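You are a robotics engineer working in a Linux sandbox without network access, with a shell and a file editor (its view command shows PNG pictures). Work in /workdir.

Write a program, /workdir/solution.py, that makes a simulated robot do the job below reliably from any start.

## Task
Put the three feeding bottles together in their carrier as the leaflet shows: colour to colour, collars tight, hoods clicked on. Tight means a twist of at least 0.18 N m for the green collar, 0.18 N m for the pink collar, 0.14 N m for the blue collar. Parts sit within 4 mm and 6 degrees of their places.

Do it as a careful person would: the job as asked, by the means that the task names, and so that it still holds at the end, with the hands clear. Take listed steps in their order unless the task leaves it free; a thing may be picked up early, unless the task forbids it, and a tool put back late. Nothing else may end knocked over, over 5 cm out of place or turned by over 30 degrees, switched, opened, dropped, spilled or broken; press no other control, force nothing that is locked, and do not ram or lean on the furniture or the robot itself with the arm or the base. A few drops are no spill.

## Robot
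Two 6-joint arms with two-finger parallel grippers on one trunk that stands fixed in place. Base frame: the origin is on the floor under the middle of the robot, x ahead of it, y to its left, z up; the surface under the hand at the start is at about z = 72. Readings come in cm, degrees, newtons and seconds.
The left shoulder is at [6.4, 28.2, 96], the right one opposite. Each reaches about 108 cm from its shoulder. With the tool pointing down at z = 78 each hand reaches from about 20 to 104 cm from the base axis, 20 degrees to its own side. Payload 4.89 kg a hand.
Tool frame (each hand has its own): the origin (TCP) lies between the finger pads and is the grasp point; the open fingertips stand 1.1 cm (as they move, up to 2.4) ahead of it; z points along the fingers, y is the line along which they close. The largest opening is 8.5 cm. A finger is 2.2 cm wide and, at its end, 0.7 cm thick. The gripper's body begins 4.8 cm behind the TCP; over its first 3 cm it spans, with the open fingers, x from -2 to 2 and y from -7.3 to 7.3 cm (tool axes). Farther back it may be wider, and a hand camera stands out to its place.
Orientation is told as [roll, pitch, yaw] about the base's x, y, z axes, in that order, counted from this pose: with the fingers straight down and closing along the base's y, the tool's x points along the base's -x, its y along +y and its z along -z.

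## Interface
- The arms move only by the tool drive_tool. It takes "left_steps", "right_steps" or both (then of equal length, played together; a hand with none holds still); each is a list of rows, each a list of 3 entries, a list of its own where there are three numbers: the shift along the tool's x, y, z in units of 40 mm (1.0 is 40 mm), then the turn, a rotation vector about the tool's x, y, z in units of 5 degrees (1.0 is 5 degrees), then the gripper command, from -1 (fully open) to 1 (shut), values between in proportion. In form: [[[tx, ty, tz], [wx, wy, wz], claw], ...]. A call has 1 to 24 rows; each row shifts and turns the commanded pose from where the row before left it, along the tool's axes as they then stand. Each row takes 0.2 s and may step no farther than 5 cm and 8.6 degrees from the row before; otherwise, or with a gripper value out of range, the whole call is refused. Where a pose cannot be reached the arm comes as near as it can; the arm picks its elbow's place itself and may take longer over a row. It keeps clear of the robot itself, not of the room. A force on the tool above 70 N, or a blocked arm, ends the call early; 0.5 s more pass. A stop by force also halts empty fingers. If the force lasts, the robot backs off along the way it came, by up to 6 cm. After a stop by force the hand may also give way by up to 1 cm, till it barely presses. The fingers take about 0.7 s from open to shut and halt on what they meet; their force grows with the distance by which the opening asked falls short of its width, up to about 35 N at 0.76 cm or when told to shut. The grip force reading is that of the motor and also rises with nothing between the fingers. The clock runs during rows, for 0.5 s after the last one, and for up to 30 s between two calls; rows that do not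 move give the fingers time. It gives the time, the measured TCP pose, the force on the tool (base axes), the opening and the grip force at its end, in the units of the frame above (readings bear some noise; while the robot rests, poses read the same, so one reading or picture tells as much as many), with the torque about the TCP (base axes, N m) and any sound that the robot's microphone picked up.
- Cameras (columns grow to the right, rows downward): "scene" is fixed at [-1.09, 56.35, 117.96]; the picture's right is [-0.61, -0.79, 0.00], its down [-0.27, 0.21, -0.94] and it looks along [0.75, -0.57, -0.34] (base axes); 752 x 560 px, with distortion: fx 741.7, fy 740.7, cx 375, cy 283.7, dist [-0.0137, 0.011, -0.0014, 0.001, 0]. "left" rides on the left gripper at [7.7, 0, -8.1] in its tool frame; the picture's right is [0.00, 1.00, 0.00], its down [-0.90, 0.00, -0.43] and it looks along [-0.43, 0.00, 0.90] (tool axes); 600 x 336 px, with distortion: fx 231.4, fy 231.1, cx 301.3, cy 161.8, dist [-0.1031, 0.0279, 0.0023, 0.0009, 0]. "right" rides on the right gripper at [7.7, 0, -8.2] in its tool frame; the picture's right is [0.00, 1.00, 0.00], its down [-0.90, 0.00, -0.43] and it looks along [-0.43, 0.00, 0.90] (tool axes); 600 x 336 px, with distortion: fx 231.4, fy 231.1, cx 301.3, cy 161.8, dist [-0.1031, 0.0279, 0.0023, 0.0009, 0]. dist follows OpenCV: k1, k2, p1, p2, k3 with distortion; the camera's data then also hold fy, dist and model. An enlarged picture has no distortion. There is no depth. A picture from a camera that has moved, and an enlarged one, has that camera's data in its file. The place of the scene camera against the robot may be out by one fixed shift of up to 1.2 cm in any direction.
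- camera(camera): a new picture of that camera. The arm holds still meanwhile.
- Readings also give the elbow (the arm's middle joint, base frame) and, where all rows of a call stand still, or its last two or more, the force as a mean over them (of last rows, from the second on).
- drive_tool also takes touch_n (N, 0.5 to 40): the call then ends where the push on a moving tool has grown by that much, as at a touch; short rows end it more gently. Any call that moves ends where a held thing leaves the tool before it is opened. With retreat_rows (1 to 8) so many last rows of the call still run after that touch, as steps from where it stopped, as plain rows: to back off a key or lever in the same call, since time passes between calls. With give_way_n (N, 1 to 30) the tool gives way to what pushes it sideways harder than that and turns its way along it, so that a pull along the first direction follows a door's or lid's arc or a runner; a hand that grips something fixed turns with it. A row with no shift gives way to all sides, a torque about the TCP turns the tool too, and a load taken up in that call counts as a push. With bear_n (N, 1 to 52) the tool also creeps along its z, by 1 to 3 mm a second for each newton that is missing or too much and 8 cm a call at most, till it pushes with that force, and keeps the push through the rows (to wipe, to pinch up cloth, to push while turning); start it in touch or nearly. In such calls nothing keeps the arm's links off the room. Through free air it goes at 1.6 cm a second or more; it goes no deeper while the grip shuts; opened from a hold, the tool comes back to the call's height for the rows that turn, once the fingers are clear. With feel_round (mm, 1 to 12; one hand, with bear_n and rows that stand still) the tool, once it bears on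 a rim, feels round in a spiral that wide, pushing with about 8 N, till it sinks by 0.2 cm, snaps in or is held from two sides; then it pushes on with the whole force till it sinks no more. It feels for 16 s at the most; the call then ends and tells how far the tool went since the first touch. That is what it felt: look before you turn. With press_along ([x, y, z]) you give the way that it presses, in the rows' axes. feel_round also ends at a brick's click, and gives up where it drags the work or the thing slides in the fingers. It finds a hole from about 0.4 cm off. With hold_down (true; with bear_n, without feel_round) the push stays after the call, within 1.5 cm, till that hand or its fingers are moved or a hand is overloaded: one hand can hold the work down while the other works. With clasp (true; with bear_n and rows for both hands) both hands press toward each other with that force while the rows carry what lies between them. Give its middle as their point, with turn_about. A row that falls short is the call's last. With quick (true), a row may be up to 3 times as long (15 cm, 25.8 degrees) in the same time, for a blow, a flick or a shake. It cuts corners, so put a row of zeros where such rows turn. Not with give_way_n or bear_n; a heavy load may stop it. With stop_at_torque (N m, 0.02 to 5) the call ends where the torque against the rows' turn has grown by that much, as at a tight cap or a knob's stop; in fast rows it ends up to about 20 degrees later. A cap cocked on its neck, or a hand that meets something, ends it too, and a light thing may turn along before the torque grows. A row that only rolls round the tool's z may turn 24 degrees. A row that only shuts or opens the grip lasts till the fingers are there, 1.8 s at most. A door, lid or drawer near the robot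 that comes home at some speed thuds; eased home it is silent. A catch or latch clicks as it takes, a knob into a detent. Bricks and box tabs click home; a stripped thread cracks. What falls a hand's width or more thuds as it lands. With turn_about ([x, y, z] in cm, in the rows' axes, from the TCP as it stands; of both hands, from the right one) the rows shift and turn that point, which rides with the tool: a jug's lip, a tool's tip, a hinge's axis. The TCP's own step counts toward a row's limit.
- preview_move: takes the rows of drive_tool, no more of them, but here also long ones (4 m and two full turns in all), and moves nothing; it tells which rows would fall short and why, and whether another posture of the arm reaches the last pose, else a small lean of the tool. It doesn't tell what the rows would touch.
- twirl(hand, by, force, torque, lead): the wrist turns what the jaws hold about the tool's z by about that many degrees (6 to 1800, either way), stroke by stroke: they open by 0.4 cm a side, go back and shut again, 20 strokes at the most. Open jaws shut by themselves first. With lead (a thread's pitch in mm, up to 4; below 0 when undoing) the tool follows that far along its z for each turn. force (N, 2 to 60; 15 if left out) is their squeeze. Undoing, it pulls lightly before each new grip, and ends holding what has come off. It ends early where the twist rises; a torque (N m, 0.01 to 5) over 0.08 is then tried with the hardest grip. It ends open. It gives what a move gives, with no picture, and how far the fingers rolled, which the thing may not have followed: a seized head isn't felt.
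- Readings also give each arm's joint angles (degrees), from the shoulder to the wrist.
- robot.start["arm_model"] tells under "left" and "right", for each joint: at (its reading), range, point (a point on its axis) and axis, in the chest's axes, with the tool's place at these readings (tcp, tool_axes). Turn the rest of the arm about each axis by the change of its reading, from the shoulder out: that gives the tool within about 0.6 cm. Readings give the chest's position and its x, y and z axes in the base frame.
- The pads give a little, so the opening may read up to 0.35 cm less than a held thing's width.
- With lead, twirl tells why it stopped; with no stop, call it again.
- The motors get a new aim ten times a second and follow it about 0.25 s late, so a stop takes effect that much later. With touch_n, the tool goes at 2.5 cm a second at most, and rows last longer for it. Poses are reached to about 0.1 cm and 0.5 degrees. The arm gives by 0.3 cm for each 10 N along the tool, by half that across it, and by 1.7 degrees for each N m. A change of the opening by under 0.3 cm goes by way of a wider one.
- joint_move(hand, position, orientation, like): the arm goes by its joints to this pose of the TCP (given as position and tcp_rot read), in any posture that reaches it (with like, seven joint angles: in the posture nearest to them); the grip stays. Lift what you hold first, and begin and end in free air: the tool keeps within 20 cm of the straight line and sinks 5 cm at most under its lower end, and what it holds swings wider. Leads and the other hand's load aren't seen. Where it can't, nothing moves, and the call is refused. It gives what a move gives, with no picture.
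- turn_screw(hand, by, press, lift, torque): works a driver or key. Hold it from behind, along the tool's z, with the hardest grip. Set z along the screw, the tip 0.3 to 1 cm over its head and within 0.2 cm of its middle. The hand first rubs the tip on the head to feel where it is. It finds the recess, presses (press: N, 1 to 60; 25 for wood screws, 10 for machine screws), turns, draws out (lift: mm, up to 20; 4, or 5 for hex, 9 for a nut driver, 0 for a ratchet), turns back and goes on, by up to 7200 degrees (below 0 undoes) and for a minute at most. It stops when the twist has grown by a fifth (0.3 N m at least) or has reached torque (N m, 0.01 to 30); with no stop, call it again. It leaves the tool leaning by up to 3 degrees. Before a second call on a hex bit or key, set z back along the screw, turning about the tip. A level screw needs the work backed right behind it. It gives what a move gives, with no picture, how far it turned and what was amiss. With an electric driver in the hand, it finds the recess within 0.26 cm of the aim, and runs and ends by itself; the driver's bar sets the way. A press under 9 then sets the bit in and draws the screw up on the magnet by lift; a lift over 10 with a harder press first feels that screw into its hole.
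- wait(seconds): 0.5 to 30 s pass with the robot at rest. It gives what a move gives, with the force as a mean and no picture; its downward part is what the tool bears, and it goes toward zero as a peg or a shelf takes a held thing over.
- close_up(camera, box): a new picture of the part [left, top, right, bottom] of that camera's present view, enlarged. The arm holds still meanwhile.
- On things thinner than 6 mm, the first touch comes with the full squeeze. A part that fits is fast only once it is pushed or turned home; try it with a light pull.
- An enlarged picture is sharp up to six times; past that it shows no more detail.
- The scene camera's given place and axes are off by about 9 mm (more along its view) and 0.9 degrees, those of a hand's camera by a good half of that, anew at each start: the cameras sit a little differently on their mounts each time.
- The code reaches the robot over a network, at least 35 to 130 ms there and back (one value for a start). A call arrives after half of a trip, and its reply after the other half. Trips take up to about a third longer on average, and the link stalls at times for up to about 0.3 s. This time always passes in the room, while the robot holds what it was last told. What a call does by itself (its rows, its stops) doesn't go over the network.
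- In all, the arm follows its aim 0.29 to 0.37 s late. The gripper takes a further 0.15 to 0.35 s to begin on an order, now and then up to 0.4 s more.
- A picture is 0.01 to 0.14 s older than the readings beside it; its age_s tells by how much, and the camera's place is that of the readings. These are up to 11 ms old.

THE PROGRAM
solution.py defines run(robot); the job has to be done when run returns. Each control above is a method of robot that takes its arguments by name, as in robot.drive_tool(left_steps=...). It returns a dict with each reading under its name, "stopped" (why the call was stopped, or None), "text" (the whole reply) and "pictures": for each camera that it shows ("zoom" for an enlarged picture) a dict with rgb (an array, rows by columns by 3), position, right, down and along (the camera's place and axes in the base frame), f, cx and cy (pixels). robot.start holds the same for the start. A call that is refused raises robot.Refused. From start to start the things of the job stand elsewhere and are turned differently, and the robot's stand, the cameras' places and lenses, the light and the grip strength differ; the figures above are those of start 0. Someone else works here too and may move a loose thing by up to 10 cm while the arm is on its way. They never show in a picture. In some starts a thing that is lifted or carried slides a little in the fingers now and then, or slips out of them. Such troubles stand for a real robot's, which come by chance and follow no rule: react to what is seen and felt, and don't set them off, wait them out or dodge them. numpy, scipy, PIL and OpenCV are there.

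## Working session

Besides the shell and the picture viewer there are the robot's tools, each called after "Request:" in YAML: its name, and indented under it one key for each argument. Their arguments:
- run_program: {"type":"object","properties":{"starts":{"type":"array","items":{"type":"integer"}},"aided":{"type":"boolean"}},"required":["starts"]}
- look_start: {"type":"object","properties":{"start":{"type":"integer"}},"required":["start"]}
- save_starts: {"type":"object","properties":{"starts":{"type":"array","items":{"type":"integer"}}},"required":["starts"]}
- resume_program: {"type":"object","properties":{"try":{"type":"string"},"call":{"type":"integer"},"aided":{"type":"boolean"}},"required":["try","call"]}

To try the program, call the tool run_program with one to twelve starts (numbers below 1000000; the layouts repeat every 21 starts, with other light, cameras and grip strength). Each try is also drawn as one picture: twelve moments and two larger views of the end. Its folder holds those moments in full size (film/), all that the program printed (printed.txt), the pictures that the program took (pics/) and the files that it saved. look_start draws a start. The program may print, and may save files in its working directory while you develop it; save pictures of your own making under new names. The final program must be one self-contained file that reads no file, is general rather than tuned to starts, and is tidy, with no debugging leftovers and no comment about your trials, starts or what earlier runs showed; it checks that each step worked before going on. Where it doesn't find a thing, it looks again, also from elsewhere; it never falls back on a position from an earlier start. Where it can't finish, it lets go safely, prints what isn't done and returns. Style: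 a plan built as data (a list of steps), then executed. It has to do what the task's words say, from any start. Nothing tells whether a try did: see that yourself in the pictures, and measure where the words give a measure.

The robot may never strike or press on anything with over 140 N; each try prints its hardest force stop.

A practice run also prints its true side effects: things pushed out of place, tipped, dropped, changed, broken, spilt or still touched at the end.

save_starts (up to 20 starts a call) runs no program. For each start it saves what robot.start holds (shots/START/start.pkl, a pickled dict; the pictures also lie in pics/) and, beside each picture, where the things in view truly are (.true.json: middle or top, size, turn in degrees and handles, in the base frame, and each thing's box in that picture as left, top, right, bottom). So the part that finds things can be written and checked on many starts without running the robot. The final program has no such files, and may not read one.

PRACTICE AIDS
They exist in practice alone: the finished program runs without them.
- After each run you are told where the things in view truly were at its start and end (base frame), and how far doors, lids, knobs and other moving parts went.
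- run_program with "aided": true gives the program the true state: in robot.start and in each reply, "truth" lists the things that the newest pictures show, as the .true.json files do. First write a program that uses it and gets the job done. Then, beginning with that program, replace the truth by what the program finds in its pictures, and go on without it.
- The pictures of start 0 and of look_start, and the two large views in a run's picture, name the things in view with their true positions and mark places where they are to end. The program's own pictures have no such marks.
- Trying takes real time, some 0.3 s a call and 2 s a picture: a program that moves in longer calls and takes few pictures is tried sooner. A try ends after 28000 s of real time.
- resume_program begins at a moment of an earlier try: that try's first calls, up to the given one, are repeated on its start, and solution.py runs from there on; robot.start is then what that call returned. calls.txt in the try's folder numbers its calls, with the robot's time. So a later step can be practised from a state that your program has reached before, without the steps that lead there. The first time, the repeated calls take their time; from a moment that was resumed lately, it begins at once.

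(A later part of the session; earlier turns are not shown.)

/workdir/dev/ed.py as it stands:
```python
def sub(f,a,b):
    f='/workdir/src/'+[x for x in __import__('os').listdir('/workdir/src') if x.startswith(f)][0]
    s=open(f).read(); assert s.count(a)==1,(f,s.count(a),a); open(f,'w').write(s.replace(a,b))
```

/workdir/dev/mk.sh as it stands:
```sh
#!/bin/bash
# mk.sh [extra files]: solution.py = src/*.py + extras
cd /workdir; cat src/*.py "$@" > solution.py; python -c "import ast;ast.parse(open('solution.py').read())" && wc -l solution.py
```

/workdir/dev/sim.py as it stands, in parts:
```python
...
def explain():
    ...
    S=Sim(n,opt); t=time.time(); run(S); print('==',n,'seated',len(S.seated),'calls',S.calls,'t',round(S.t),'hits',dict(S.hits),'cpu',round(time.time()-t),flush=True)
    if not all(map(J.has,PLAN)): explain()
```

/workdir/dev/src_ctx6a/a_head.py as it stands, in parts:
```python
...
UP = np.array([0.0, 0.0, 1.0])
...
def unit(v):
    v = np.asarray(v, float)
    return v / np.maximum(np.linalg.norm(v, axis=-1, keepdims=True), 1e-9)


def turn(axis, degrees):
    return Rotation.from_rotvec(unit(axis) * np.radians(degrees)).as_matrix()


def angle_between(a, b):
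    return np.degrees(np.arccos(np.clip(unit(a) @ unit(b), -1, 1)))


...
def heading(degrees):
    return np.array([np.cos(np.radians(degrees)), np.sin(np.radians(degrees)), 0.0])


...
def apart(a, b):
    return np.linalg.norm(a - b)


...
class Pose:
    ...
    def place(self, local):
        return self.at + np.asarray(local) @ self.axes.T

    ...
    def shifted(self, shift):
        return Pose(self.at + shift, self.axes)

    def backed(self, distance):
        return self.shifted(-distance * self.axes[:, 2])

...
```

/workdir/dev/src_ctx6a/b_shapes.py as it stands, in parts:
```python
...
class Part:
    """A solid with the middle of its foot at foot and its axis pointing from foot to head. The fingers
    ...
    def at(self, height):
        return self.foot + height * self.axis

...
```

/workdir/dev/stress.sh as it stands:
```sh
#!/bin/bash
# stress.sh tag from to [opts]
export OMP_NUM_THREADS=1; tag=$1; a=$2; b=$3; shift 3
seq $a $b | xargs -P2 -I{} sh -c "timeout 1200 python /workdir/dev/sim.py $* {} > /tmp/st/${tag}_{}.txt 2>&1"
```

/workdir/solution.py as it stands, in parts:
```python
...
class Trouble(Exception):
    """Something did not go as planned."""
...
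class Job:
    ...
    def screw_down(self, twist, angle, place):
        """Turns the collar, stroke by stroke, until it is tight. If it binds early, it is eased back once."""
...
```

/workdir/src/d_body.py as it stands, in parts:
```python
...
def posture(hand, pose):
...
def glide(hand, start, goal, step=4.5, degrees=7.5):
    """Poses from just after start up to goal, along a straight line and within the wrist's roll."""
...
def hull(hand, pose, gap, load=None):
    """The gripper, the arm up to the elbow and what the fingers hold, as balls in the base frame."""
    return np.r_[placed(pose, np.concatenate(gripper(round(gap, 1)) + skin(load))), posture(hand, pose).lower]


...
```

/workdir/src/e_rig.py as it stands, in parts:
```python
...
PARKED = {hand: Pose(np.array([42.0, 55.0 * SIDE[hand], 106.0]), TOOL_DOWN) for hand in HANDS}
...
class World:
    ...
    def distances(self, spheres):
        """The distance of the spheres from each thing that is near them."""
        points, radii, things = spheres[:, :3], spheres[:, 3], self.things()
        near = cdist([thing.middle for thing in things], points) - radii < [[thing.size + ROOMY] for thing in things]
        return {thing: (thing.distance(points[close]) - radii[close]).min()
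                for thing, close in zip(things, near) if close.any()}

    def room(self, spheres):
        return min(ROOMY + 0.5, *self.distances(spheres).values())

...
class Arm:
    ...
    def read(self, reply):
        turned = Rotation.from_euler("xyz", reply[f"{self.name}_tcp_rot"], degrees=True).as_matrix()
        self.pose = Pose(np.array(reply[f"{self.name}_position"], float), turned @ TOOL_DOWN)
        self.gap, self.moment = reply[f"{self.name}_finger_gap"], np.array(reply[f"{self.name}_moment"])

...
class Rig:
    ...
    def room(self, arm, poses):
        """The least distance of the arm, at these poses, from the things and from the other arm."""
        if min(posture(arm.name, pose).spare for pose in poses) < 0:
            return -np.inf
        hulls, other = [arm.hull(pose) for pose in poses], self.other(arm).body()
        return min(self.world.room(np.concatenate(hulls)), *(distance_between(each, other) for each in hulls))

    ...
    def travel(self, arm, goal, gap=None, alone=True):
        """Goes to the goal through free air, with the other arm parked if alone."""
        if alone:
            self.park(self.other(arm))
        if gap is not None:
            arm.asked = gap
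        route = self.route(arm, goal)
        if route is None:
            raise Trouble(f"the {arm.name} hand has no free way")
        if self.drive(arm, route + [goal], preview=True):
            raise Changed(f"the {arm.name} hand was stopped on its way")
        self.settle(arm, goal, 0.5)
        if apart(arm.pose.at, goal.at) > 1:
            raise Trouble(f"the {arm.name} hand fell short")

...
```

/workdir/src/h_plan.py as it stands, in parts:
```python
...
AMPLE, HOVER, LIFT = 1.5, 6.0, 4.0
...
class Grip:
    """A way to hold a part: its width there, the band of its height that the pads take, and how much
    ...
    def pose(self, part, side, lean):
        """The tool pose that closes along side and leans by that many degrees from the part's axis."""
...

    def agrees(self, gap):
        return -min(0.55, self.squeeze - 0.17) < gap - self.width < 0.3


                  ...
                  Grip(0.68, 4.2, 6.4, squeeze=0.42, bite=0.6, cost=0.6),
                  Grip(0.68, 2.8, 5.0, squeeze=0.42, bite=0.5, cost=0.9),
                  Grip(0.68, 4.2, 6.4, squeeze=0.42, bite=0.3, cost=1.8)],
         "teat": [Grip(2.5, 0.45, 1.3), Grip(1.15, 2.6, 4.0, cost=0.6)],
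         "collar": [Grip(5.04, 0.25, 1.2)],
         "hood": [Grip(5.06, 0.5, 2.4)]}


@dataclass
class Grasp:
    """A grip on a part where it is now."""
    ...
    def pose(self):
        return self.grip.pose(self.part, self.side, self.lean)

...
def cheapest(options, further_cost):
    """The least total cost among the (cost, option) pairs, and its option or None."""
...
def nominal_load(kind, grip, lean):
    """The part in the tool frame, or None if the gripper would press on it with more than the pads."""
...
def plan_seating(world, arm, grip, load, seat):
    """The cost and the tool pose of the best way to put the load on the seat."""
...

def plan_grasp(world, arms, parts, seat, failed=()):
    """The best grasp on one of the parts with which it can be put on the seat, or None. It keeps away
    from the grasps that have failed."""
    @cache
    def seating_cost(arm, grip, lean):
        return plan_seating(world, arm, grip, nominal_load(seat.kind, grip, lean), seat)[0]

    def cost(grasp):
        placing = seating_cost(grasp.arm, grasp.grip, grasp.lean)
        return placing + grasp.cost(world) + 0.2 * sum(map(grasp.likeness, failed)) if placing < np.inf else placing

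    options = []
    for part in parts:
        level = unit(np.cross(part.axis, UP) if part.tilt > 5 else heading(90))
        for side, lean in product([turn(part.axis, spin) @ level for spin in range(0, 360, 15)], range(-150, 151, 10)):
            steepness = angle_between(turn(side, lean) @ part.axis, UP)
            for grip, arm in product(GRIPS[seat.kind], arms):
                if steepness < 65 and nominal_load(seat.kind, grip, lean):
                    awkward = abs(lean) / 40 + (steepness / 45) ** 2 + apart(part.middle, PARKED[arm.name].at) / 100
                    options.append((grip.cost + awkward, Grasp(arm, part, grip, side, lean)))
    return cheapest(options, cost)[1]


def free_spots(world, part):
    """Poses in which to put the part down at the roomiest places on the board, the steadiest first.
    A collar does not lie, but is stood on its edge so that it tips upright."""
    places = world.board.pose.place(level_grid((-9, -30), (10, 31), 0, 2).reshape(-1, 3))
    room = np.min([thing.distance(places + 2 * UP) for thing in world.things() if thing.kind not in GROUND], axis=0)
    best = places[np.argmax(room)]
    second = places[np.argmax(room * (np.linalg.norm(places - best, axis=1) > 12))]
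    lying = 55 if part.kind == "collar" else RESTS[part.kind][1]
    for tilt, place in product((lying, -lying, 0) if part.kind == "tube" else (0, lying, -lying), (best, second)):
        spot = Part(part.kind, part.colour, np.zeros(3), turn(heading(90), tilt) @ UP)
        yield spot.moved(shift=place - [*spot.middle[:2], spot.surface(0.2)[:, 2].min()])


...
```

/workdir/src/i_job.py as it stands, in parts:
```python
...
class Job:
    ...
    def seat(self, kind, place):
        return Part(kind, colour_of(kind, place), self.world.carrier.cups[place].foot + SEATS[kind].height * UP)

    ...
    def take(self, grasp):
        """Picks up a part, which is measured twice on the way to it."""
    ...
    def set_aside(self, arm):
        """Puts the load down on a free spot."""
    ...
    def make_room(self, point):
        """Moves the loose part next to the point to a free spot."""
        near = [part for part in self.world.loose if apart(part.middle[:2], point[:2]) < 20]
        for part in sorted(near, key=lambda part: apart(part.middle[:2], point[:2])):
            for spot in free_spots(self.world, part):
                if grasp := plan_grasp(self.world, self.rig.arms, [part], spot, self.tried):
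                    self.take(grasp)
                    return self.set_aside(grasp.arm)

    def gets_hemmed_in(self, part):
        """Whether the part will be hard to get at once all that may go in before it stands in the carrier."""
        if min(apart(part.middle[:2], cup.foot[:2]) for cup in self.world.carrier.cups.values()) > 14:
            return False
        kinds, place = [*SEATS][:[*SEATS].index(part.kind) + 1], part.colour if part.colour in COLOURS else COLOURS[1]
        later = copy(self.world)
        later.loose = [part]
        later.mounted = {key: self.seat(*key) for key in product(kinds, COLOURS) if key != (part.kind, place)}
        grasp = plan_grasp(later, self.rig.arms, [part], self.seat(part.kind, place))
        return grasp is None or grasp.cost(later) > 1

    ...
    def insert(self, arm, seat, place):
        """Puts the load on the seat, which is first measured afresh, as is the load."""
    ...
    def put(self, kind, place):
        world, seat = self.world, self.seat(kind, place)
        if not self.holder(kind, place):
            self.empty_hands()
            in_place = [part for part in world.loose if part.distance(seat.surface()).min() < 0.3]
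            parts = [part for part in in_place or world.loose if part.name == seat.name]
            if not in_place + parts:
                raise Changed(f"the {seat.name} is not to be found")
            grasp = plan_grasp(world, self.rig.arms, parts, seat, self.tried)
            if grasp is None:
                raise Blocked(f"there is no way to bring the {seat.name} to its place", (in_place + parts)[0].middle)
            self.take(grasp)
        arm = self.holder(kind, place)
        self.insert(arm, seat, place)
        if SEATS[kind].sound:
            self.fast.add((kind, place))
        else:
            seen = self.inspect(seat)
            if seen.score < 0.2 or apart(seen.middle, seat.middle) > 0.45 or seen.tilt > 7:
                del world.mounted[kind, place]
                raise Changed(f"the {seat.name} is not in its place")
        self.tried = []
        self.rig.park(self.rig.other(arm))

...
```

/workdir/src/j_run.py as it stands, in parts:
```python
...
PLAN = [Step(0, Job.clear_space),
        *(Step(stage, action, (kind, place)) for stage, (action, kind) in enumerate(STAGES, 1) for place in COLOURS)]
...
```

```bash
cd /workdir && export OMP_NUM_THREADS=1; cat > /tmp/r.py <<'E'
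import sys; sys.argv=['x','tries=1','177']
exec(open('/workdir/dev/sim.py').read().replace("if not all(map(J.has,PLAN)): explain()","pass"))
g=J.tried[-1]; arm=g.arm; goal=g.pose.backed(g.depth+HOVER); print(arm.name,g.lean,g.grip,goal.at.round(1),goal.axes.round(2).T.tolist(),'from',arm.aim.at)
ends=(arm.aim,goal); print([round(J.rig.room(arm,[e]),2) for e in ends],[ (round(posture(arm.name,e).spare),round(posture(arm.name,e).roll)) for e in ends])
for height in np.arange(min(e.at[2] for e in ends),122,3.0):
    above=[e.shifted(UP*max(height-e.at[2],0)) for e in ends]; legs=[glide(arm.name,a,b) for a,b in zip((ends[0],*above),(*above,goal))]
    print(round(height),[round(float(J.rig.room(arm,l)),1) for l in legs],[round(min(posture(arm.name,p).spare for p in l)) for l in legs],{t.kind:round(float(v),1) for t,v in J.world.distances(np.concatenate([arm.hull(p) for p in legs[1]])).items() if v<1})
E
python /tmp/r.py
```

```text
Trying to put the bottle at the pink mark: the left hand has no free way.
Not done: put the bottle at the pink mark; put the bottle at the blue mark; put the tube at the green mark; put the tube at the pink mark; put the tube at the blue mark; put the teat at the green mark; put the teat at the pink mark; put the teat at the blue mark; put the collar at the green mark; put the collar at the pink mark; put the collar at the blue mark; tighten the collar at the green mark; tighten the collar at the pink mark; tighten the collar at the blue mark; put the hood at the green mark; put the hood at the pink mark; put the hood at the blue mark
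== 177 seated 1 calls 36 t 95 hits {} cpu 12
left 60 Grip(width=5.2, low=4.0, high=8.5, squeeze=1.3, bite=1.1, cost=0.1, drop=0.0) [80.9 24.4 86.3] [[0.75, -0.43, -0.5], [-0.49, -0.87, -0.0], [-0.44, 0.25, -0.87]] from [ 42.  55. 106.]
[3.0, 3.0] [(20, 40), (6, -160)]
86 [3.0, 3.0, 3.0] [20, 6, 6] {}
89 [3.0, -inf, 3.0] [20, 0, 6] {}
92 [3.0, -inf, -inf] [20, -15, 0] {}
95 [3.0, -inf, -inf] [20, -15, -5] {}
98 [3.0, -inf, -inf] [20, -15, -15] {}
101 [3.0, -inf, -inf] [20, -15, -15] {}
104 [3.0, -inf, -inf] [20, -15, -15] {}
107 [3.0, -inf, -inf] [20, -15, -15] {}
110 [3.0, -inf, -inf] [20, -15, -15] {}
113 [3.0, -inf, -inf] [20, -15, -15] {}
116 [3.0, -inf, -inf] [20, -15, -15] {}
119 [3.0, -inf, -inf] [20, -15, -15] {}
```

```bash
cd /workdir && export OMP_NUM_THREADS=1; python - <<'E'
import sys; sys.path.insert(0,'dev')
from ed import sub
sub('e','''        route = self.route(arm, goal)
        if route is None:
''','''        route = self.route(arm, goal)
        if route is None and goal is not PARKED[arm.name]:
            self.travel(arm, PARKED[arm.name], alone=False)
            route = self.route(arm, goal)
        if route is None:
''')
sub('e','''"""Goes to the goal through free air, with the other arm parked if alone."""''','''"""Goes to the goal through free air, if need be by way of its parking place. If alone, the other arm is parked first."""''')
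sub('h','''    def agrees(self, gap):''','''    def shallower(self):
        return replace(self, bite=self.bite / 2, cost=self.cost + 1.2)

    def agrees(self, gap):''')
sub('h','''bite=0.5, cost=0.9),
                  Grip(0.68, 4.2, 6.4, squeeze=0.42, bite=0.3, cost=1.8)],''','''bite=0.6, cost=0.9)],''')
sub('h','''         "hood": [Grip(5.06, 0.5, 2.4)]}
''','''         "hood": [Grip(5.06, 0.5, 2.4)]}
GRIPS = {kind: grips + [grip.shallower() for grip in grips] for kind, grips in GRIPS.items()}
''')
s=open('src/h_plan.py').read()
a=s.index('def plan_grasp('); b=s.index('def free_spots(')
new='''def plan_grasp(world, arms, parts, seats, failed=()):
    """The best grasp on one of the parts with which it can be put on one of the seats, or None. It
    prefers the first seats, and keeps away from the grasps that have failed."""
    kind = seats[0].kind

    @cache
    def seating_cost(arm, grip, lean):
        load = nominal_load(kind, grip, lean)
        return cheapest(list(enumerate(seats)), lambda seat: plan_seating(world, arm, grip, load, seat)[0])[0]

    def cost(grasp):
        taking = grasp.cost(world) + 0.2 * sum(map(grasp.likeness, failed))
        return taking + seating_cost(grasp.arm, grasp.grip, grasp.lean) if taking < np.inf else taking

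    options = []
    for part in parts:
        level = unit(np.cross(part.axis, UP) if part.tilt > 5 else heading(90))
        sides = [turn(part.axis, spin) @ level for spin in np.arange(0, 360, 15 if part.tilt < 45 else 7.5)]
        for side, lean in product(sides, range(-150, 151, 10)):
            steepness = angle_between(turn(side, lean) @ part.axis, UP)
            for grip, arm in product(GRIPS[kind], arms):
                if steepness < 65 and nominal_load(kind, grip, lean):
                    awkward = abs(lean) / 40 + (steepness / 45) ** 2 + apart(part.middle, PARKED[arm.name].at) / 100
                    options.append((grip.cost + awkward, Grasp(arm, part, grip, side, lean)))
    return cheapest(options, cost)[1]


'''
open('src/h_plan.py','w').write(s[:a]+new+s[b:])
sub('i','''            for spot in free_spots(self.world, part):
                if grasp := plan_grasp(self.world, self.rig.arms, [part], spot, self.tried):
                    self.take(grasp)
                    return self.set_aside(grasp.arm)
''','''            if grasp := plan_grasp(self.world, self.rig.arms, [part], list(free_spots(self.world, part)), self.tried):
                self.take(grasp)
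                return self.set_aside(grasp.arm)
''')
sub('i','[part], self.seat(part.kind, place))','[part], [self.seat(part.kind, place)])')
sub('i','parts, seat, self.tried)','parts, [seat], self.tried)')
E
cat > /tmp/g.py <<'E'
import glob,sys
for f in sorted(glob.glob('/workdir/src/*.py')): exec(compile(open(f).read(),f,'exec'))
for k,G in GRIPS.items():
    for g in G:
        L=[l for l in range(-150,151,10) if nominal_load(k,g,l)]
        P=lambda l:g.pose(Part(k,'grey',np.zeros(3)),heading(0),l).at.round(2).tolist()
        print(k,g.width,g.low,g.bite,L[0],L[-1],len(L),'lean0',P(0),'lean50',P(50),'lean90',P(90))
E
python /tmp/g.py
```

```text
bottle 5.2 5.5 1.1 -130 130 27 lean0 [0.0, 0.0, 7.59] lean50 [0.0, -0.68, 7.69] lean90 [0.0, -0.99, 6.6]
bottle 5.2 4.0 1.1 -130 130 20 lean0 [0.0, 0.0, 6.09] lean50 [0.0, -0.76, 6.19] lean90 [0.0, -0.99, 5.1]
bottle 5.2 2.2 1.1 -150 150 24 lean0 [0.0, 0.0, 4.29] lean50 [0.0, -0.68, 4.39] lean90 [0.0, -0.99, 3.3]
bottle 5.2 0.5 1.1 -150 150 22 lean0 [0.0, 0.0, 2.59] lean50 [0.0, -0.68, 2.69] lean90 [0.0, -0.99, 1.6]
bottle 5.2 5.5 0.55 -130 130 27 lean0 [0.0, 0.55, 7.59] lean50 [0.0, -0.83, 7.69] lean90 [0.0, -1.54, 6.6]
bottle 5.2 4.0 0.55 -130 130 20 lean0 [0.0, 0.55, 6.09] lean50 [0.0, -0.83, 6.19] lean90 [0.0, -1.54, 5.1]
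bottle 5.2 2.2 0.55 -150 150 24 lean0 [0.0, 0.55, 4.29] lean50 [0.0, -0.83, 4.39] lean90 [0.0, -1.54, 3.3]
bottle 5.2 0.5 0.55 -150 150 22 lean0 [0.0, 0.55, 2.59] lean50 [0.0, -0.83, 2.69] lean90 [0.0, -1.54, 1.6]
tube 1.7 7.95 1.1 -90 90 19 lean0 [0.0, 0.0, 10.43] lean50 [0.0, -1.12, 10.38] lean90 [0.0, -1.38, 9.05]
tube 3.6 6.9 1.1 -150 150 31 lean0 [0.0, 0.0, 9.24] lean50 [0.0, -0.95, 9.25] lean90 [0.0, -1.24, 8.0]
tube 0.68 4.2 0.6 -150 150 16 lean0 [0.0, 0.5, 6.68] lean50 [0.0, -1.12, 6.64] lean90 [0.0, -1.88, 5.3]
tube 0.68 2.8 0.6 -150 150 20 lean0 [0.0, 0.5, 5.28] lean50 [0.0, -1.12, 5.24] lean90 [0.0, -1.88, 3.9]
tube 1.7 7.95 0.55 -90 90 19 lean0 [0.0, 0.55, 10.43] lean50 [0.0, -1.12, 10.38] lean90 [0.0, -1.93, 9.05]
tube 3.6 6.9 0.55 -150 150 31 lean0 [0.0, 0.55, 9.24] lean50 [0.0, -0.98, 9.25] lean90 [0.0, -1.79, 8.0]
tube 0.68 4.2 0.3 -150 150 16 lean0 [0.0, 0.8, 6.68] lean50 [0.0, -1.16, 6.64] lean90 [0.0, -2.18, 5.3]
tube 0.68 2.8 0.3 -150 150 20 lean0 [0.0, 0.8, 5.28] lean50 [0.0, -1.16, 5.24] lean90 [0.0, -2.18, 3.9]
teat 2.5 0.45 1.1 -90 90 19 lean0 [0.0, 0.0, 2.89] lean50 [0.0, -1.09, 2.86] lean90 [0.0, -1.34, 1.55]
teat 1.15 2.6 1.1 -90 90 19 lean0 [0.0, 0.0, 5.08] lean50 [0.0, -1.07, 5.04] lean90 [0.0, -1.38, 3.7]
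teat 2.5 0.45 0.55 -90 90 19 lean0 [0.0, 0.55, 2.89] lean50 [0.0, -1.09, 2.86] lean90 [0.0, -1.89, 1.55]
teat 1.15 2.6 0.55 -90 90 19 lean0 [0.0, 0.55, 5.08] lean50 [0.0, -1.07, 5.04] lean90 [0.0, -1.93, 3.7]
collar 5.04 0.25 1.1 -150 150 31 lean0 [0.0, 0.0, 2.37] lean50 [0.0, -0.84, 2.46] lean90 [0.0, -1.02, 1.35]
collar 5.04 0.25 0.55 -150 150 31 lean0 [0.0, 0.55, 2.37] lean50 [0.0, -0.84, 2.46] lean90 [0.0, -1.57, 1.35]
hood 5.06 0.5 1.1 -150 150 31 lean0 [0.0, 0.0, 2.62] lean50 [0.0, -0.75, 2.71] lean90 [0.0, -1.02, 1.6]
hood 5.06 0.5 0.55 -150 150 31 lean0 [0.0, 0.55, 2.62] lean50 [0.0, -0.85, 2.71] lean90 [0.0, -1.57, 1.6]
```

```bash
cd /workdir && export OMP_NUM_THREADS=1; sed -i 's/cost=self.cost + 1.2)/cost=self.cost + 2)/' src/h_plan.py; dev/mk.sh; dev/stress.sh d 160 219 drop=0.003 move=0.05 tries=5; grep -h "^==" /tmp/st/d_*.txt | grep -v "seated 15.*hits {}" ; grep -L "All three" /tmp/st/d_*.txt; cat /tmp/st/d_*.txt | grep -c "sim: put"; cat /tmp/st/d_*.txt | grep -c "left the fingers"
```

```text
1925 solution.py
Still running in the background as job /tmp/bash_jobs.1000/4706a70c25eb (pid 8623).
```

```bash
cat /tmp/bash_jobs.1000/4706a70c25eb/stdout; cd /tmp/st; for f in $(grep -L "All three" d_*.txt); do uniq -c $f | grep -v "Not done" | tail -9 | cut -c4-210; done
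```

```text
1925 solution.py
== 164 seated 8 calls 192 t 458 hits {} cpu 89
== 169 seated 11 calls 212 t 496 hits {} cpu 78
== 187 seated 8 calls 208 t 481 hits {} cpu 84
== 195 seated 15 calls 606 t 1361 hits {'tube': 4} cpu 137
/tmp/st/d_164.txt
/tmp/st/d_169.txt
/tmp/st/d_187.txt
163
73
   1 Trying to put the teat at the green mark: the amber teat has left the fingers.
   1    sim: put blue hood at [ 43.3 -10.6  75.5] tilt 0
   5 Trying to put the teat at the blue mark: there is no way to bring the amber teat to its place.
   1 == 164 seated 8 calls 192 t 458 hits {} cpu 89
   1   why amber teat [7.2 2.9 0.4] [-0.9   0.31 -0.31] c [60.  2. 74.]
   1      2.5 0.45 0 [(-0.83, 'board-0.2 bottle-0.8 bottle-0.5 tube-0.6 tube-0.5 teat-0.6 teat-0.6', 'r', -90, 180), (-0.9, 'table-0.1 board-0.9 bottle-0.9 tube0.1 teat-0.0', 'r', -90, 210), (-0.9, 'table-0.
   1      1.15 2.6 0 [(-0.99, 'table-0.7 board-1.0 plate-0.5 bottle-0.0', 'l', 90, 45), (-0.99, 'table-0.7 board-1.0 plate-0.5 bottle-0.0', 'l', -90, 225), (-0.99, 'table-0.5 board-1.0 plate-0.6 bottle-0.7 t
   1      2.5 0.45 0 [(-0.65, 'bottle-0.6 bottle-0.5 tube-0.6 tube-0.6 teat-0.6 teat-0.6', 'r', -90, 180), (-0.78, 'board-0.6 bottle-0.8', 'r', -90, 210), (-0.78, 'board-0.6 bottle-0.8', 'l', -90, 210)]
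   1      1.15 2.6 0 [(-0.86, 'table-0.0 board-0.9 plate-0.4 bottle-0.7 tube-0.6 teat-0.6', 'r', 90, 30), (-0.86, 'table-0.0 board-0.9 plate-0.4 bottle-0.7 tube-0.6 teat-0.6', 'l', 90, 30), (-0.94, 'table-0.
   1    sim: put pink collar at [72.1  1.4 74. ] tilt 180
   1 Trying to put the collar at the pink mark: the pink collar has left the fingers.
   1    sim: put green hood at [ 69.5 -23.6  75.5] tilt 0
   4 Trying to put the collar at the pink mark: there is no way to bring the pink collar to its place.
   1 == 169 seated 11 calls 212 t 496 hits {} cpu 78
   1   why pink collar [ 7.6 -0.6  0.4] [ 0. -0. -1.] c [65.  2. 74.]
   2      5.04 0.25 10 [(0.79, '', 'l', -150, 120), (0.73, '', 'r', -150, 195), (0.63, '', 'r', -150, 210)]
   1    sim: put amber teat at [66.7  6.4 74.2] tilt 108
   1 Trying to put the teat at the pink mark: the amber teat has left the fingers.
   5 Trying to put the teat at the blue mark: there is no way to bring the amber teat to its place.
   1 == 187 seated 8 calls 208 t 481 hits {} cpu 84
   1   why amber teat [7.2 4.4 0.6] [-0.71  0.63 -0.31] c [60.  2. 74.]
   1      2.5 0.45 0 [(-0.48, 'board-0.5', 'r', 90, 15), (-0.48, 'board-0.5', 'r', -90, 195), (-0.48, 'board-0.5', 'l', 90, 15)]
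   1      1.15 2.6 0 [(-0.84, 'table-0.1 board-0.8 plate-0.5 bottle-0.6 tube-0.6 teat-0.6', 'r', 90, 15), (-0.84, 'table-0.1 board-0.8 plate-0.5 bottle-0.6 tube-0.6 teat-0.6', 'r', -90, 195), (-0.84, 'table-
   1      2.5 0.45 0 [(0.02, 'board0.0', 'r', 90, 15), (0.02, 'board0.0', 'r', -90, 195), (0.02, 'board0.0', 'l', 90, 15)]
   1      1.15 2.6 0 [(-0.73, 'board-0.6 plate-0.4 bottle-0.5 tube-0.7 teat-0.7', 'r', 90, 15), (-0.73, 'board-0.6 plate-0.4 bottle-0.5 tube-0.7 teat-0.7', 'r', -90, 195), (-0.73, 'board-0.6 plate-0.4 bottle
```

```bash
cd /workdir && cp -r src dev/src_ctx6b && dev/mk.sh dev/dbg.py
```

```text
2038 solution.py
```

Request:
run_program:
  starts: [49,31,33,27,38,24,29,32]
  aided: true

```text
start 49: the program ran to its end; ended at 1205 s after 807 calls; force stops 0; side effects: none; picture: runs/025_start49/film.png
truly, at the start (base frame, cm): green feeding bottle middle [73.3, 19.6, 78.6], turned -14.0 degrees; vent tube middle [60.6, 23.8, 74.2], turned 74.0 degrees; teat middle [52.9, -1.0, 75.0], turned 28.0 degrees; pink feeding bottle middle [66.6, 38.2, 74.6], turned 14.0 degrees; vent tube middle [49.0, 11.7, 74.2], turned -74.0 degrees; teat middle [41.4, 1.7, 74.0], turned -91.0 degrees; blue feeding bottle middle [61.1, 33.3, 77.6], turned -28.0 degrees; vent tube middle [50.9, 21.5, 74.2], turned 135.0 degrees; teat middle [41.3, -40.3, 74.0], turned 156.0 degrees; green collar middle [49.9, -9.5, 74.0], turned -47.0 degrees; green hood middle [53.8, -22.3, 75.5], turned -116.0 degrees; pink collar middle [41.4, -29.5, 73.5], turned 141.0 degrees; pink hood middle [55.3, -32.4, 75.5], turned -88.0 degrees; blue collar middle [45.6, -20.9, 74.0], turned -59.0 degrees; blue hood middle [53.8, -39.7, 75.5], turned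 159.0 degrees; bottle carrier middle [63.9, -8.0, 74.9], turned -90.0 degrees
truly, at the end (base frame, cm): green feeding bottle middle [64.3, 0.2, 79.2], turned -43.0 degrees; teat middle [64.4, -8.1, 87.1], turned 40.0 degrees; pink feeding bottle middle [64.5, -8.0, 79.2], turned -169.0 degrees; teat middle [64.3, 0.2, 87.1], turned -133.0 degrees; blue feeding bottle middle [64.5, -16.3, 79.2], turned -73.0 degrees; teat middle [64.5, -16.3, 87.1], turned 168.0 degrees; green collar middle [64.3, 0.2, 84.7], turned -18.0 degrees; green hood middle [64.3, 0.2, 87.5], turned -145.0 degrees; pink collar middle [64.5, -8.0, 84.7], turned 156.0 degrees; pink hood middle [64.5, -8.0, 87.5], turned -105.0 degrees; blue collar middle [64.5, -16.3, 84.7], turned 168.0 degrees; blue hood middle [64.5, -16.3, 87.5], turned -165.0 degrees
All three bottles are put together.

start 31: the program ran to its end; ended at 1295 s after 846 calls; force stops 0; side effects: none; picture: runs/025_start31/film.png
truly, at the start (base frame, cm): green feeding bottle middle [47.4, -6.0, 78.6], turned -38.0 degrees; vent tube middle [49.3, 5.4, 74.2], turned -171.0 degrees; teat middle [35.5, 14.0, 74.0], turned -56.0 degrees; pink feeding bottle middle [75.7, 14.0, 74.6], turned 87.0 degrees; vent tube middle [53.9, 14.8, 74.2], turned -108.0 degrees; teat middle [54.3, -41.5, 75.0], turned 78.0 degrees; blue feeding bottle middle [47.5, 26.7, 77.6], turned 156.0 degrees; vent tube middle [38.9, -14.2, 73.7], turned 68.0 degrees; teat middle [61.4, -32.1, 75.0], turned 113.0 degrees; green collar middle [37.7, -35.6, 73.8], turned -2.0 degrees; green hood middle [45.5, -25.6, 75.5], turned -6.0 degrees; pink collar middle [48.3, -51.0, 73.7], turned -78.0 degrees; pink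 hood middle [36.7, -28.1, 75.1], turned 115.0 degrees; blue collar middle [61.9, -53.4, 73.0], turned 135.0 degrees; blue hood middle [66.0, -40.4, 75.5], turned 16.0 degrees; bottle leaflet middle [83.3, -11.4, 85.3], turned -90.0 degrees
truly, at the end (base frame, cm): green feeding bottle middle [59.5, -4.7, 79.2], turned -9.0 degrees; teat middle [59.4, -21.1, 87.1], turned -88.0 degrees; pink feeding bottle middle [59.5, -12.9, 79.2], turned 168.0 degrees; teat middle [59.5, -4.6, 87.1], turned 89.0 degrees; blue feeding bottle middle [59.4, -21.1, 79.2], turned 111.0 degrees; teat middle [59.6, -12.9, 87.1], turned 49.0 degrees; green collar middle [59.5, -4.7, 84.7], turned 35.0 degrees; green hood middle [59.5, -4.7, 87.5], turned 38.0 degrees; pink collar middle [59.5, -12.9, 84.7], turned -157.0 degrees; pink hood middle [59.5, -12.9, 87.5], turned -84.0 degrees; blue collar middle [59.4, -21.1, 84.7], turned 4.0 degrees; blue hood middle [59.4, -21.1, 87.5], turned -15.0 degrees
Trying to put the bottle at the pink mark: there is no way to bring the pink bottle to its place.
All three bottles are put together.

start 33: the program ran to its end; ended at 1375 s after 906 calls; force stops 0; side effects: none; picture: runs/025_start33/film.png
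truly, at the start (base frame, cm): green feeding bottle middle [65.0, 18.1, 78.6], turned 130.0 degrees; vent tube middle [64.5, 38.1, 76.3], turned -177.0 degrees; teat middle [48.1, 35.6, 74.5], turned 58.0 degrees; pink feeding bottle middle [51.2, 17.8, 78.6], turned -62.0 degrees; vent tube middle [52.5, 2.3, 74.2], turned 156.0 degrees; teat middle [46.3, -14.0, 74.5], turned -158.0 degrees; blue feeding bottle middle [85.9, 26.8, 74.6], turned 88.0 degrees; vent tube middle [70.5, 35.8, 76.3], turned -58.0 degrees; teat middle [46.9, -27.7, 74.6], turned -57.0 degrees; green collar middle [47.3, -5.3, 73.7], turned -18.0 degrees; green hood middle [66.5, -35.0, 75.5], turned -90.0 degrees; pink collar middle [56.7, -37.3, 74.0], turned 77.0 degrees; pink hood middle [72.5, -26.0, 75.5], turned -54.0 degrees; blue collar middle [54.1, -13.8, 74.0], turned 170.0 degrees; blue hood middle [73.8, -39.0, 75.5], turned 18.0 degrees; grey draining board middle [63.5, -3.0, 74.7], turned -90.0 degrees
truly, at the end (base frame, cm): green feeding bottle middle [69.5, 5.1, 79.2], turned 116.0 degrees; teat middle [69.5, 5.2, 87.1], turned 119.0 degrees; pink feeding bottle middle [69.5, -3.1, 79.2], turned -105.0 degrees; blue feeding bottle middle [69.6, -11.3, 79.2], turned 143.0 degrees; teat middle [69.7, -11.3, 87.1], turned -59.0 degrees; green collar middle [69.5, 5.1, 84.7], turned -3.0 degrees; green hood middle [69.5, 5.1, 87.5], turned -55.0 degrees; pink collar middle [69.5, -3.1, 84.7], turned 104.0 degrees; pink hood middle [69.5, -3.1, 87.5], turned -23.0 degrees; blue collar middle [69.6, -11.3, 84.7], turned 128.0 degrees; blue hood middle [69.6, -11.3, 87.5], turned 46.0 degrees
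Trying to put the bottle at the blue mark: there is no way to bring the blue bottle to its place.
Trying to put the hood at the green mark: the green hood is not where it was.
All three bottles are put together.

start 27: the program ran to its end; ended at 1432 s after 874 calls; force stops 0; side effects: none; picture: runs/025_start27/film.png
truly, at the start (base frame, cm): green feeding bottle middle [51.3, 22.0, 78.6], turned -173.0 degrees; vent tube middle [37.4, 15.6, 76.3], turned 2.0 degrees; teat middle [52.5, 31.9, 74.0], turned 81.0 degrees; pink feeding bottle middle [77.9, 24.4, 74.6], turned -85.0 degrees; vent tube middle [36.7, -12.2, 76.3], turned 14.0 degrees; teat middle [36.5, -18.9, 74.5], turned 164.0 degrees; blue feeding bottle middle [48.2, 1.6, 78.6], turned -100.0 degrees; vent tube middle [36.3, 2.1, 76.3], turned 83.0 degrees; teat middle [36.2, -25.3, 74.0], turned 103.0 degrees; green collar middle [42.8, -34.5, 74.0], turned -4.0 degrees; green hood middle [62.5, -42.9, 75.5], turned -135.0 degrees; pink collar middle [66.3, -31.5, 74.0], turned 115.0 degrees; pink hood middle [45.0, -7.5, 75.5], turned -177.0 degrees; blue collar middle [45.2, -43.0, 74.0], turned 91.0 degrees; blue hood middle [57.5, -27.9, 75.5], turned 54.0 degrees; bottle carrier middle [58.9, -8.0, 74.9], turned -90.0 degrees
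truly, at the end (base frame, cm): green feeding bottle middle [59.6, 0.1, 79.2], turned 161.0 degrees; pink feeding bottle middle [59.6, -8.0, 79.2], turned 64.0 degrees; teat middle [59.7, -16.2, 87.1], turned -69.0 degrees; blue feeding bottle middle [59.6, -16.2, 79.2], turned -147.0 degrees; green collar middle [59.6, 0.1, 84.7], turned 28.0 degrees; green hood middle [59.6, 0.1, 87.5], turned -105.0 degrees; pink collar middle [59.6, -8.0, 84.7], turned 53.0 degrees; pink hood middle [59.6, -8.0, 87.5], turned -146.0 degrees; blue collar middle [59.6, -16.2, 84.7], turned -9.0 degrees; blue hood middle [59.6, -16.2, 87.5], turned 83.0 degrees
Trying to put the bottle at the pink mark: there is no way to bring the pink bottle to its place.
Trying to put the teat at the blue mark: the amber teat needs another grasp.
Trying to put the collar at the blue mark: the blue collar needs another grasp.
All three bottles are put together.

start 38: the program ran to its end; ended at 1300 s after 846 calls; force stops 0; side effects: none; picture: runs/025_start38/film.png
truly, at the start (base frame, cm): green feeding bottle middle [56.8, 23.4, 78.6], turned -58.0 degrees; vent tube middle [40.6, 24.9, 74.2], turned -76.0 degrees; teat middle [30.6, -18.2, 74.0], turned -17.0 degrees; pink feeding bottle middle [54.0, 42.6, 74.6], turned 179.0 degrees; vent tube middle [31.1, 25.0, 76.3], turned 106.0 degrees; teat middle [32.3, 15.9, 74.6], turned -165.0 degrees; blue feeding bottle middle [38.7, 7.9, 78.6], turned -141.0 degrees; vent tube middle [39.9, -1.2, 74.2], turned 27.0 degrees; teat middle [57.0, -26.3, 75.0], turned -11.0 degrees; green collar middle [41.8, -24.6, 74.0], turned 92.0 degrees; green hood middle [52.8, -41.2, 75.3], turned 120.0 degrees;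 pink collar middle [41.7, -32.0, 74.0], turned 163.0 degrees; pink hood middle [41.0, -9.0, 75.5], turned 150.0 degrees; blue collar middle [32.4, -10.1, 73.7], turned 115.0 degrees; blue hood middle [62.4, -35.4, 75.5], turned -78.0 degrees; bottle carrier middle [53.9, -3.0, 74.9], turned -90.0 degrees
truly, at the end (base frame, cm): green feeding bottle middle [54.5, 5.2, 79.2], turned -88.0 degrees; pink feeding bottle middle [54.6, -3.0, 79.2], turned -143.0 degrees; teat middle [54.5, -11.3, 87.1], turned 24.0 degrees; blue feeding bottle middle [54.5, -11.3, 79.2], turned 173.0 degrees; green collar middle [54.5, 5.2, 84.7], turned -2.0 degrees; green hood middle [54.5, 5.2, 87.5], turned 57.0 degrees; pink collar middle [54.6, -3.0, 84.7], turned 178.0 degrees; pink hood middle [54.6, -3.0, 87.5], turned -180.0 degrees; blue collar middle [54.5, -11.3, 84.7], turned 19.0 degrees; blue hood middle [54.5, -11.3, 87.5], turned -125.0 degrees
Trying to put the collar at the pink mark: the fingers missed the pink collar.
All three bottles are put together.

start 24: the program ran to its end; ended at 1245 s after 778 calls; force stops 0; side effects: none; picture: runs/025_start24/film.png
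truly, at the start (base frame, cm): green feeding bottle middle [62.3, 19.8, 78.6], turned 98.0 degrees; vent tube middle [57.3, 27.4, 76.3], turned -164.0 degrees; teat middle [30.9, -20.4, 74.0], turned 62.0 degrees; pink feeding bottle middle [38.2, -4.2, 78.6], turned 167.0 degrees; vent tube middle [31.2, -3.0, 76.3], turned -170.0 degrees; teat middle [64.7, -19.0, 74.7], turned 172.0 degrees; blue feeding bottle middle [43.9, 28.9, 77.6], turned 175.0 degrees; vent tube middle [35.7, 27.5, 76.3], turned -24.0 degrees; teat middle [31.6, 5.6, 74.5], turned 147.0 degrees; green collar middle [39.4, -13.4, 74.0], turned -82.0 degrees; green hood middle [42.5, -53.0, 75.0], turned 94.0 degrees; pink collar middle [32.4, -45.1, 73.7], turned -121.0 degrees; pink hood middle [53.6, -53.6, 74.5], turned 129.0 degrees; blue collar middle [40.5, -24.2, 74.0], turned 135.0 degrees; blue hood middle [57.1, -32.0, 75.5], turned 98.0 degrees; bottle leaflet middle [78.5, -21.2, 85.3], turned -90.0 degrees
truly, at the end (base frame, cm): green feeding bottle middle [54.5, -4.7, 79.2], turned 70.0 degrees; pink feeding bottle middle [54.6, -12.9, 79.2], turned -149.0 degrees; blue feeding bottle middle [54.5, -21.1, 79.2], turned 129.0 degrees; teat middle [54.5, -21.1, 87.1], turned -79.0 degrees; green collar middle [54.5, -4.7, 84.7], turned 169.0 degrees; green hood middle [54.5, -4.7, 87.5], turned 59.0 degrees; pink collar middle [54.6, -12.9, 84.7], turned -67.0 degrees; pink hood middle [54.6, -12.9, 87.5], turned 106.0 degrees; blue collar middle [54.5, -21.1, 84.7], turned -23.0 degrees; blue hood middle [54.5, -21.1, 87.5], turned 76.0 degrees
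All three bottles are put together.

start 29: the program ran to its end; ended at 1189 s after 795 calls; force stops 0; side effects: none; picture: runs/025_start29/film.png
truly, at the start (base frame, cm): green feeding bottle middle [61.4, 11.8, 78.6], turned 124.0 degrees; vent tube middle [76.3, 17.3, 73.6], turned 87.0 degrees; teat middle [49.4, -21.4, 75.0], turned 118.0 degrees; pink feeding bottle middle [61.3, 32.4, 77.6], turned -122.0 degrees; vent tube middle [45.4, 12.7, 76.3], turned 23.0 degrees; teat middle [72.3, 9.2, 75.0], turned -64.0 degrees; blue feeding bottle middle [68.3, 24.1, 78.6], turned 93.0 degrees; vent tube middle [46.0, 23.7, 76.3], turned -74.0 degrees; teat middle [46.8, -7.6, 74.5], turned -107.0 degrees; green collar middle [49.4, -32.3, 74.0], turned -124.0 degrees; green hood middle [74.0, -29.8, 75.5], turned 48.0 degrees; pink collar middle [59.4, -39.0, 74.0], turned -35.0 degrees; pink hood middle [63.6, -26.5, 75.5], turned -100.0 degrees; blue collar middle [55.9, -9.8, 74.0], turned -145.0 degrees; blue hood middle [66.2, -48.0, 74.5], turned -166.0 degrees; bottle carrier middle [68.9, -8.0, 74.9], turned -90.0 degrees
truly, at the end (base frame, cm): green feeding bottle middle [69.6, 0.2, 79.2], turned 93.0 degrees; teat middle [69.6, 0.2, 87.1], turned 41.0 degrees; pink feeding bottle middle [69.6, -8.0, 79.2], turned -165.0 degrees; teat middle [69.6, -8.0, 87.1], turned 15.0 degrees; blue feeding bottle middle [69.6, -16.2, 79.2], turned 50.0 degrees; vent tube middle [69.6, 0.1, 81.6], turned -106.0 degrees; teat middle [69.7, -16.2, 87.1], turned 99.0 degrees; green collar middle [69.6, 0.2, 84.7], turned -159.0 degrees; green hood middle [69.6, 0.2, 87.5], turned 75.0 degrees; pink collar middle [69.6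, -8.0, 84.7], turned -123.0 degrees; pink hood middle [69.6, -8.0, 87.5], turned -164.0 degrees; blue collar middle [69.6, -16.2, 84.7], turned 131.0 degrees; blue hood middle [69.6, -16.2, 87.5], turned 149.0 degrees
Trying to put the tube at the blue mark: the white tube needs another grasp.
All three bottles are put together.

start 32: the program ran to its end; ended at 1235 s after 827 calls; force stops 0; side effects: none; picture: runs/025_start32/film.png
truly, at the start (base frame, cm): green feeding bottle middle [66.3, 21.7, 78.6], turned 178.0 degrees; vent tube middle [53.1, 43.8, 76.3], turned -10.0 degrees; teat middle [42.6, 7.9, 75.0], turned -173.0 degrees; pink feeding bottle middle [58.7, 27.1, 78.6], turned 125.0 degrees; vent tube middle [50.4, 30.4, 74.2], turned 34.0 degrees; teat middle [37.1, 28.2, 74.6], turned 13.0 degrees; blue feeding bottle middle [68.3, 35.3, 78.6], turned -16.0 degrees; vent tube middle [48.0, 1.7, 74.2], turned -94.0 degrees; teat middle [62.3, -22.2, 75.0], turned -67.0 degrees; green collar middle [68.0, -31.4, 74.0], turned 144.0 degrees; green hood middle [54.0, -32.6, 75.5], turned -122.0 degrees; pink collar middle [36.0, -23.0, 73.0], turned 40.0 degrees; pink hood middle [43.0, -31.5, 75.5], turned -111.0 degrees; blue collar middle [36.6, -11.6, 73.6], turned 90.0 degrees; blue hood middle [46.2, -21.9, 75.5], turned 9.0 degrees; bottle leaflet middle [81.2, -4.9, 85.3], turned -92.0 degrees
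truly, at the end (base frame, cm): green feeding bottle middle [59.5, 10.2, 79.2], turned 167.0 degrees; pink feeding bottle middle [59.5, 1.9, 79.2], turned 80.0 degrees; teat middle [59.5, -6.2, 87.1], turned -80.0 degrees; blue feeding bottle middle [59.5, -6.2, 79.2], turned -60.0 degrees; green collar middle [59.5, 10.2, 84.7], turned 134.0 degrees; green hood middle [59.5, 10.2, 87.5], turned -93.0 degrees; pink collar middle [59.5, 1.9, 84.7], turned 58.0 degrees; pink hood middle [59.5, 1.9, 87.5], turned -61.0 degrees; blue collar middle [59.5, -6.2, 84.7], turned 52.0 degrees; blue hood middle [59.5, -6.2, 87.5], turned 44.0 degrees
All three bottles are put together.
```

View /workdir/runs/025_start38/film.png

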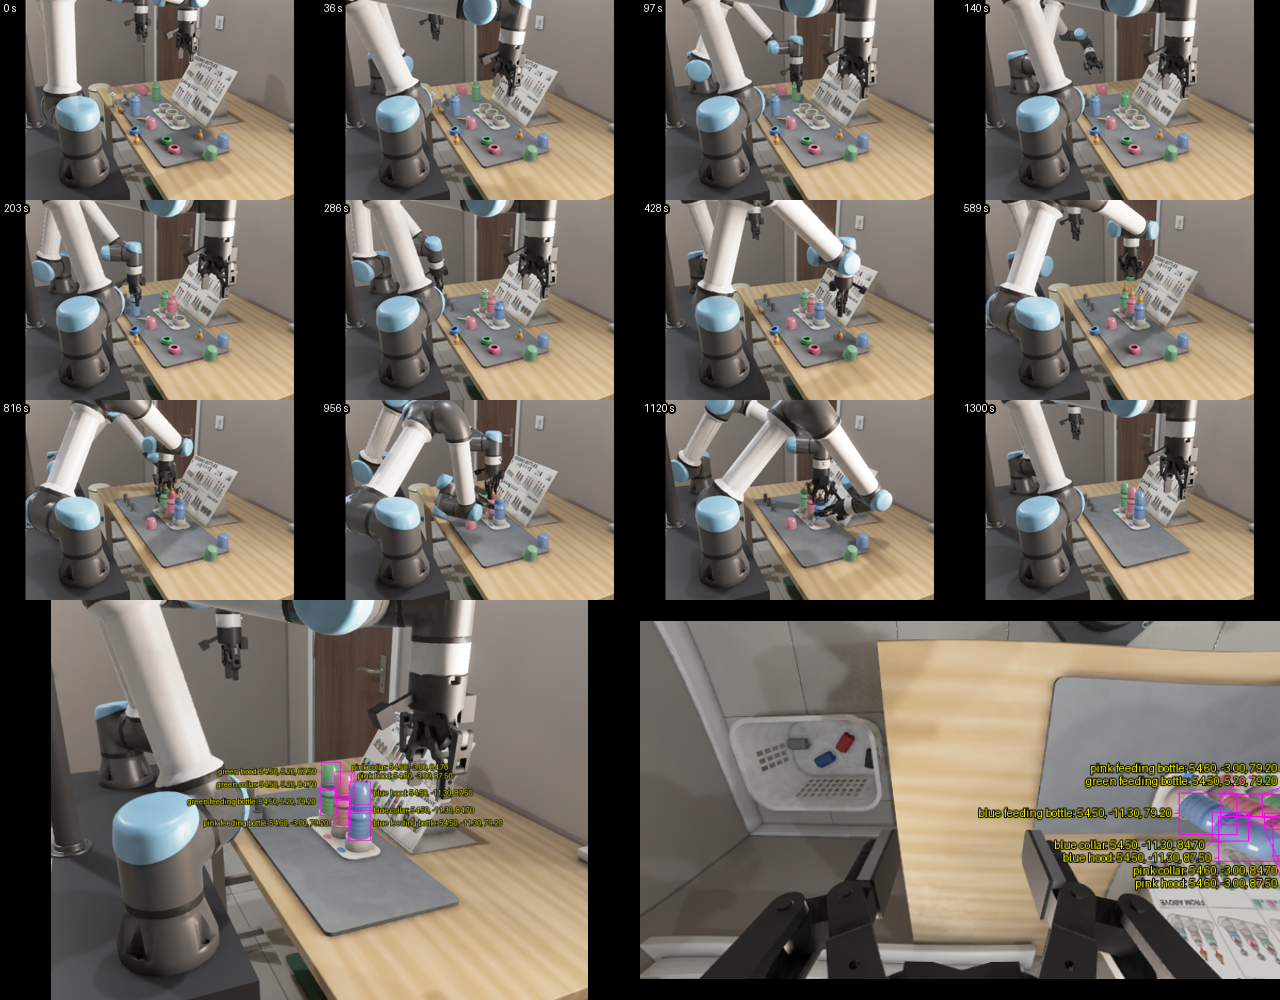

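```bash
cd /workdir && export OMP_NUM_THREADS=1; python - <<'E'
import sys; sys.path.insert(0,'dev')
from ed import sub
sub('i','''        tight = self.screw_down(twist, angle, place)
''','''        tight = self.screw_down(twist, angle, place)
        torque = turner.moment[2]
''')
sub('i','''            raise Trouble(f"the {place} collar binds before it is down")
''','''            raise Trouble(f"the {place} collar binds before it is down")
        print(f"The {place} collar is tight at {torque:.2f} N m.")
''')
sub('e','''"""Goes to the goal through free air, if need be by way of its parking place. If alone, the other arm is parked first."""''',
'''"""Goes to the goal through free air, if need be by way of its parking place. If alone, the other
        arm is parked first."""''')
E
dev/mk.sh; timeout 500 python dev/sim.py 18 | tail -6; grep -c "pickle\|truth\|log(\|open(" solution.py; grep -n "print(" solution.py; md5sum solution.py; cp solution.py dev/final_ctx6.py; cp -r src dev/src_ctx6c
```

```text
1928 solution.py
   sim: set down white tube [ 51.5 -18.   74.1] 79
The green collar is tight at 0.43 N m.
The pink collar is tight at 0.43 N m.
The blue collar is tight at 0.37 N m.
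All three bottles are put together.
== 18 seated 15 calls 424 t 956 hits {} cpu 65
2
1825:        print(f"The {place} collar is tight at {torque:.2f} N m.")
1910:            print(f"Trying to {step}: {trouble}.")
1923:            print(f"Trying to get the hands clear: {trouble}.")
1926:    print("Not done: " + "; ".join(left) if left else "All three bottles are put together.")
1928:        print("Something was heard to crack.")
2ce60cc0d2fda1734f171246f1d05eb6  solution.py
```

```bash
cd /workdir && grep -n "pickle\|truth\|log(\|open(" solution.py | cut -c1-140
```

```text
136:        key = (round(np.degrees(np.arctan2(eye_r, eye_z))), round(np.log(step) * 30))
373:        self.levels, self.masks = [np.log(self.rgb.astype(np.float32) + 12)], {}
```

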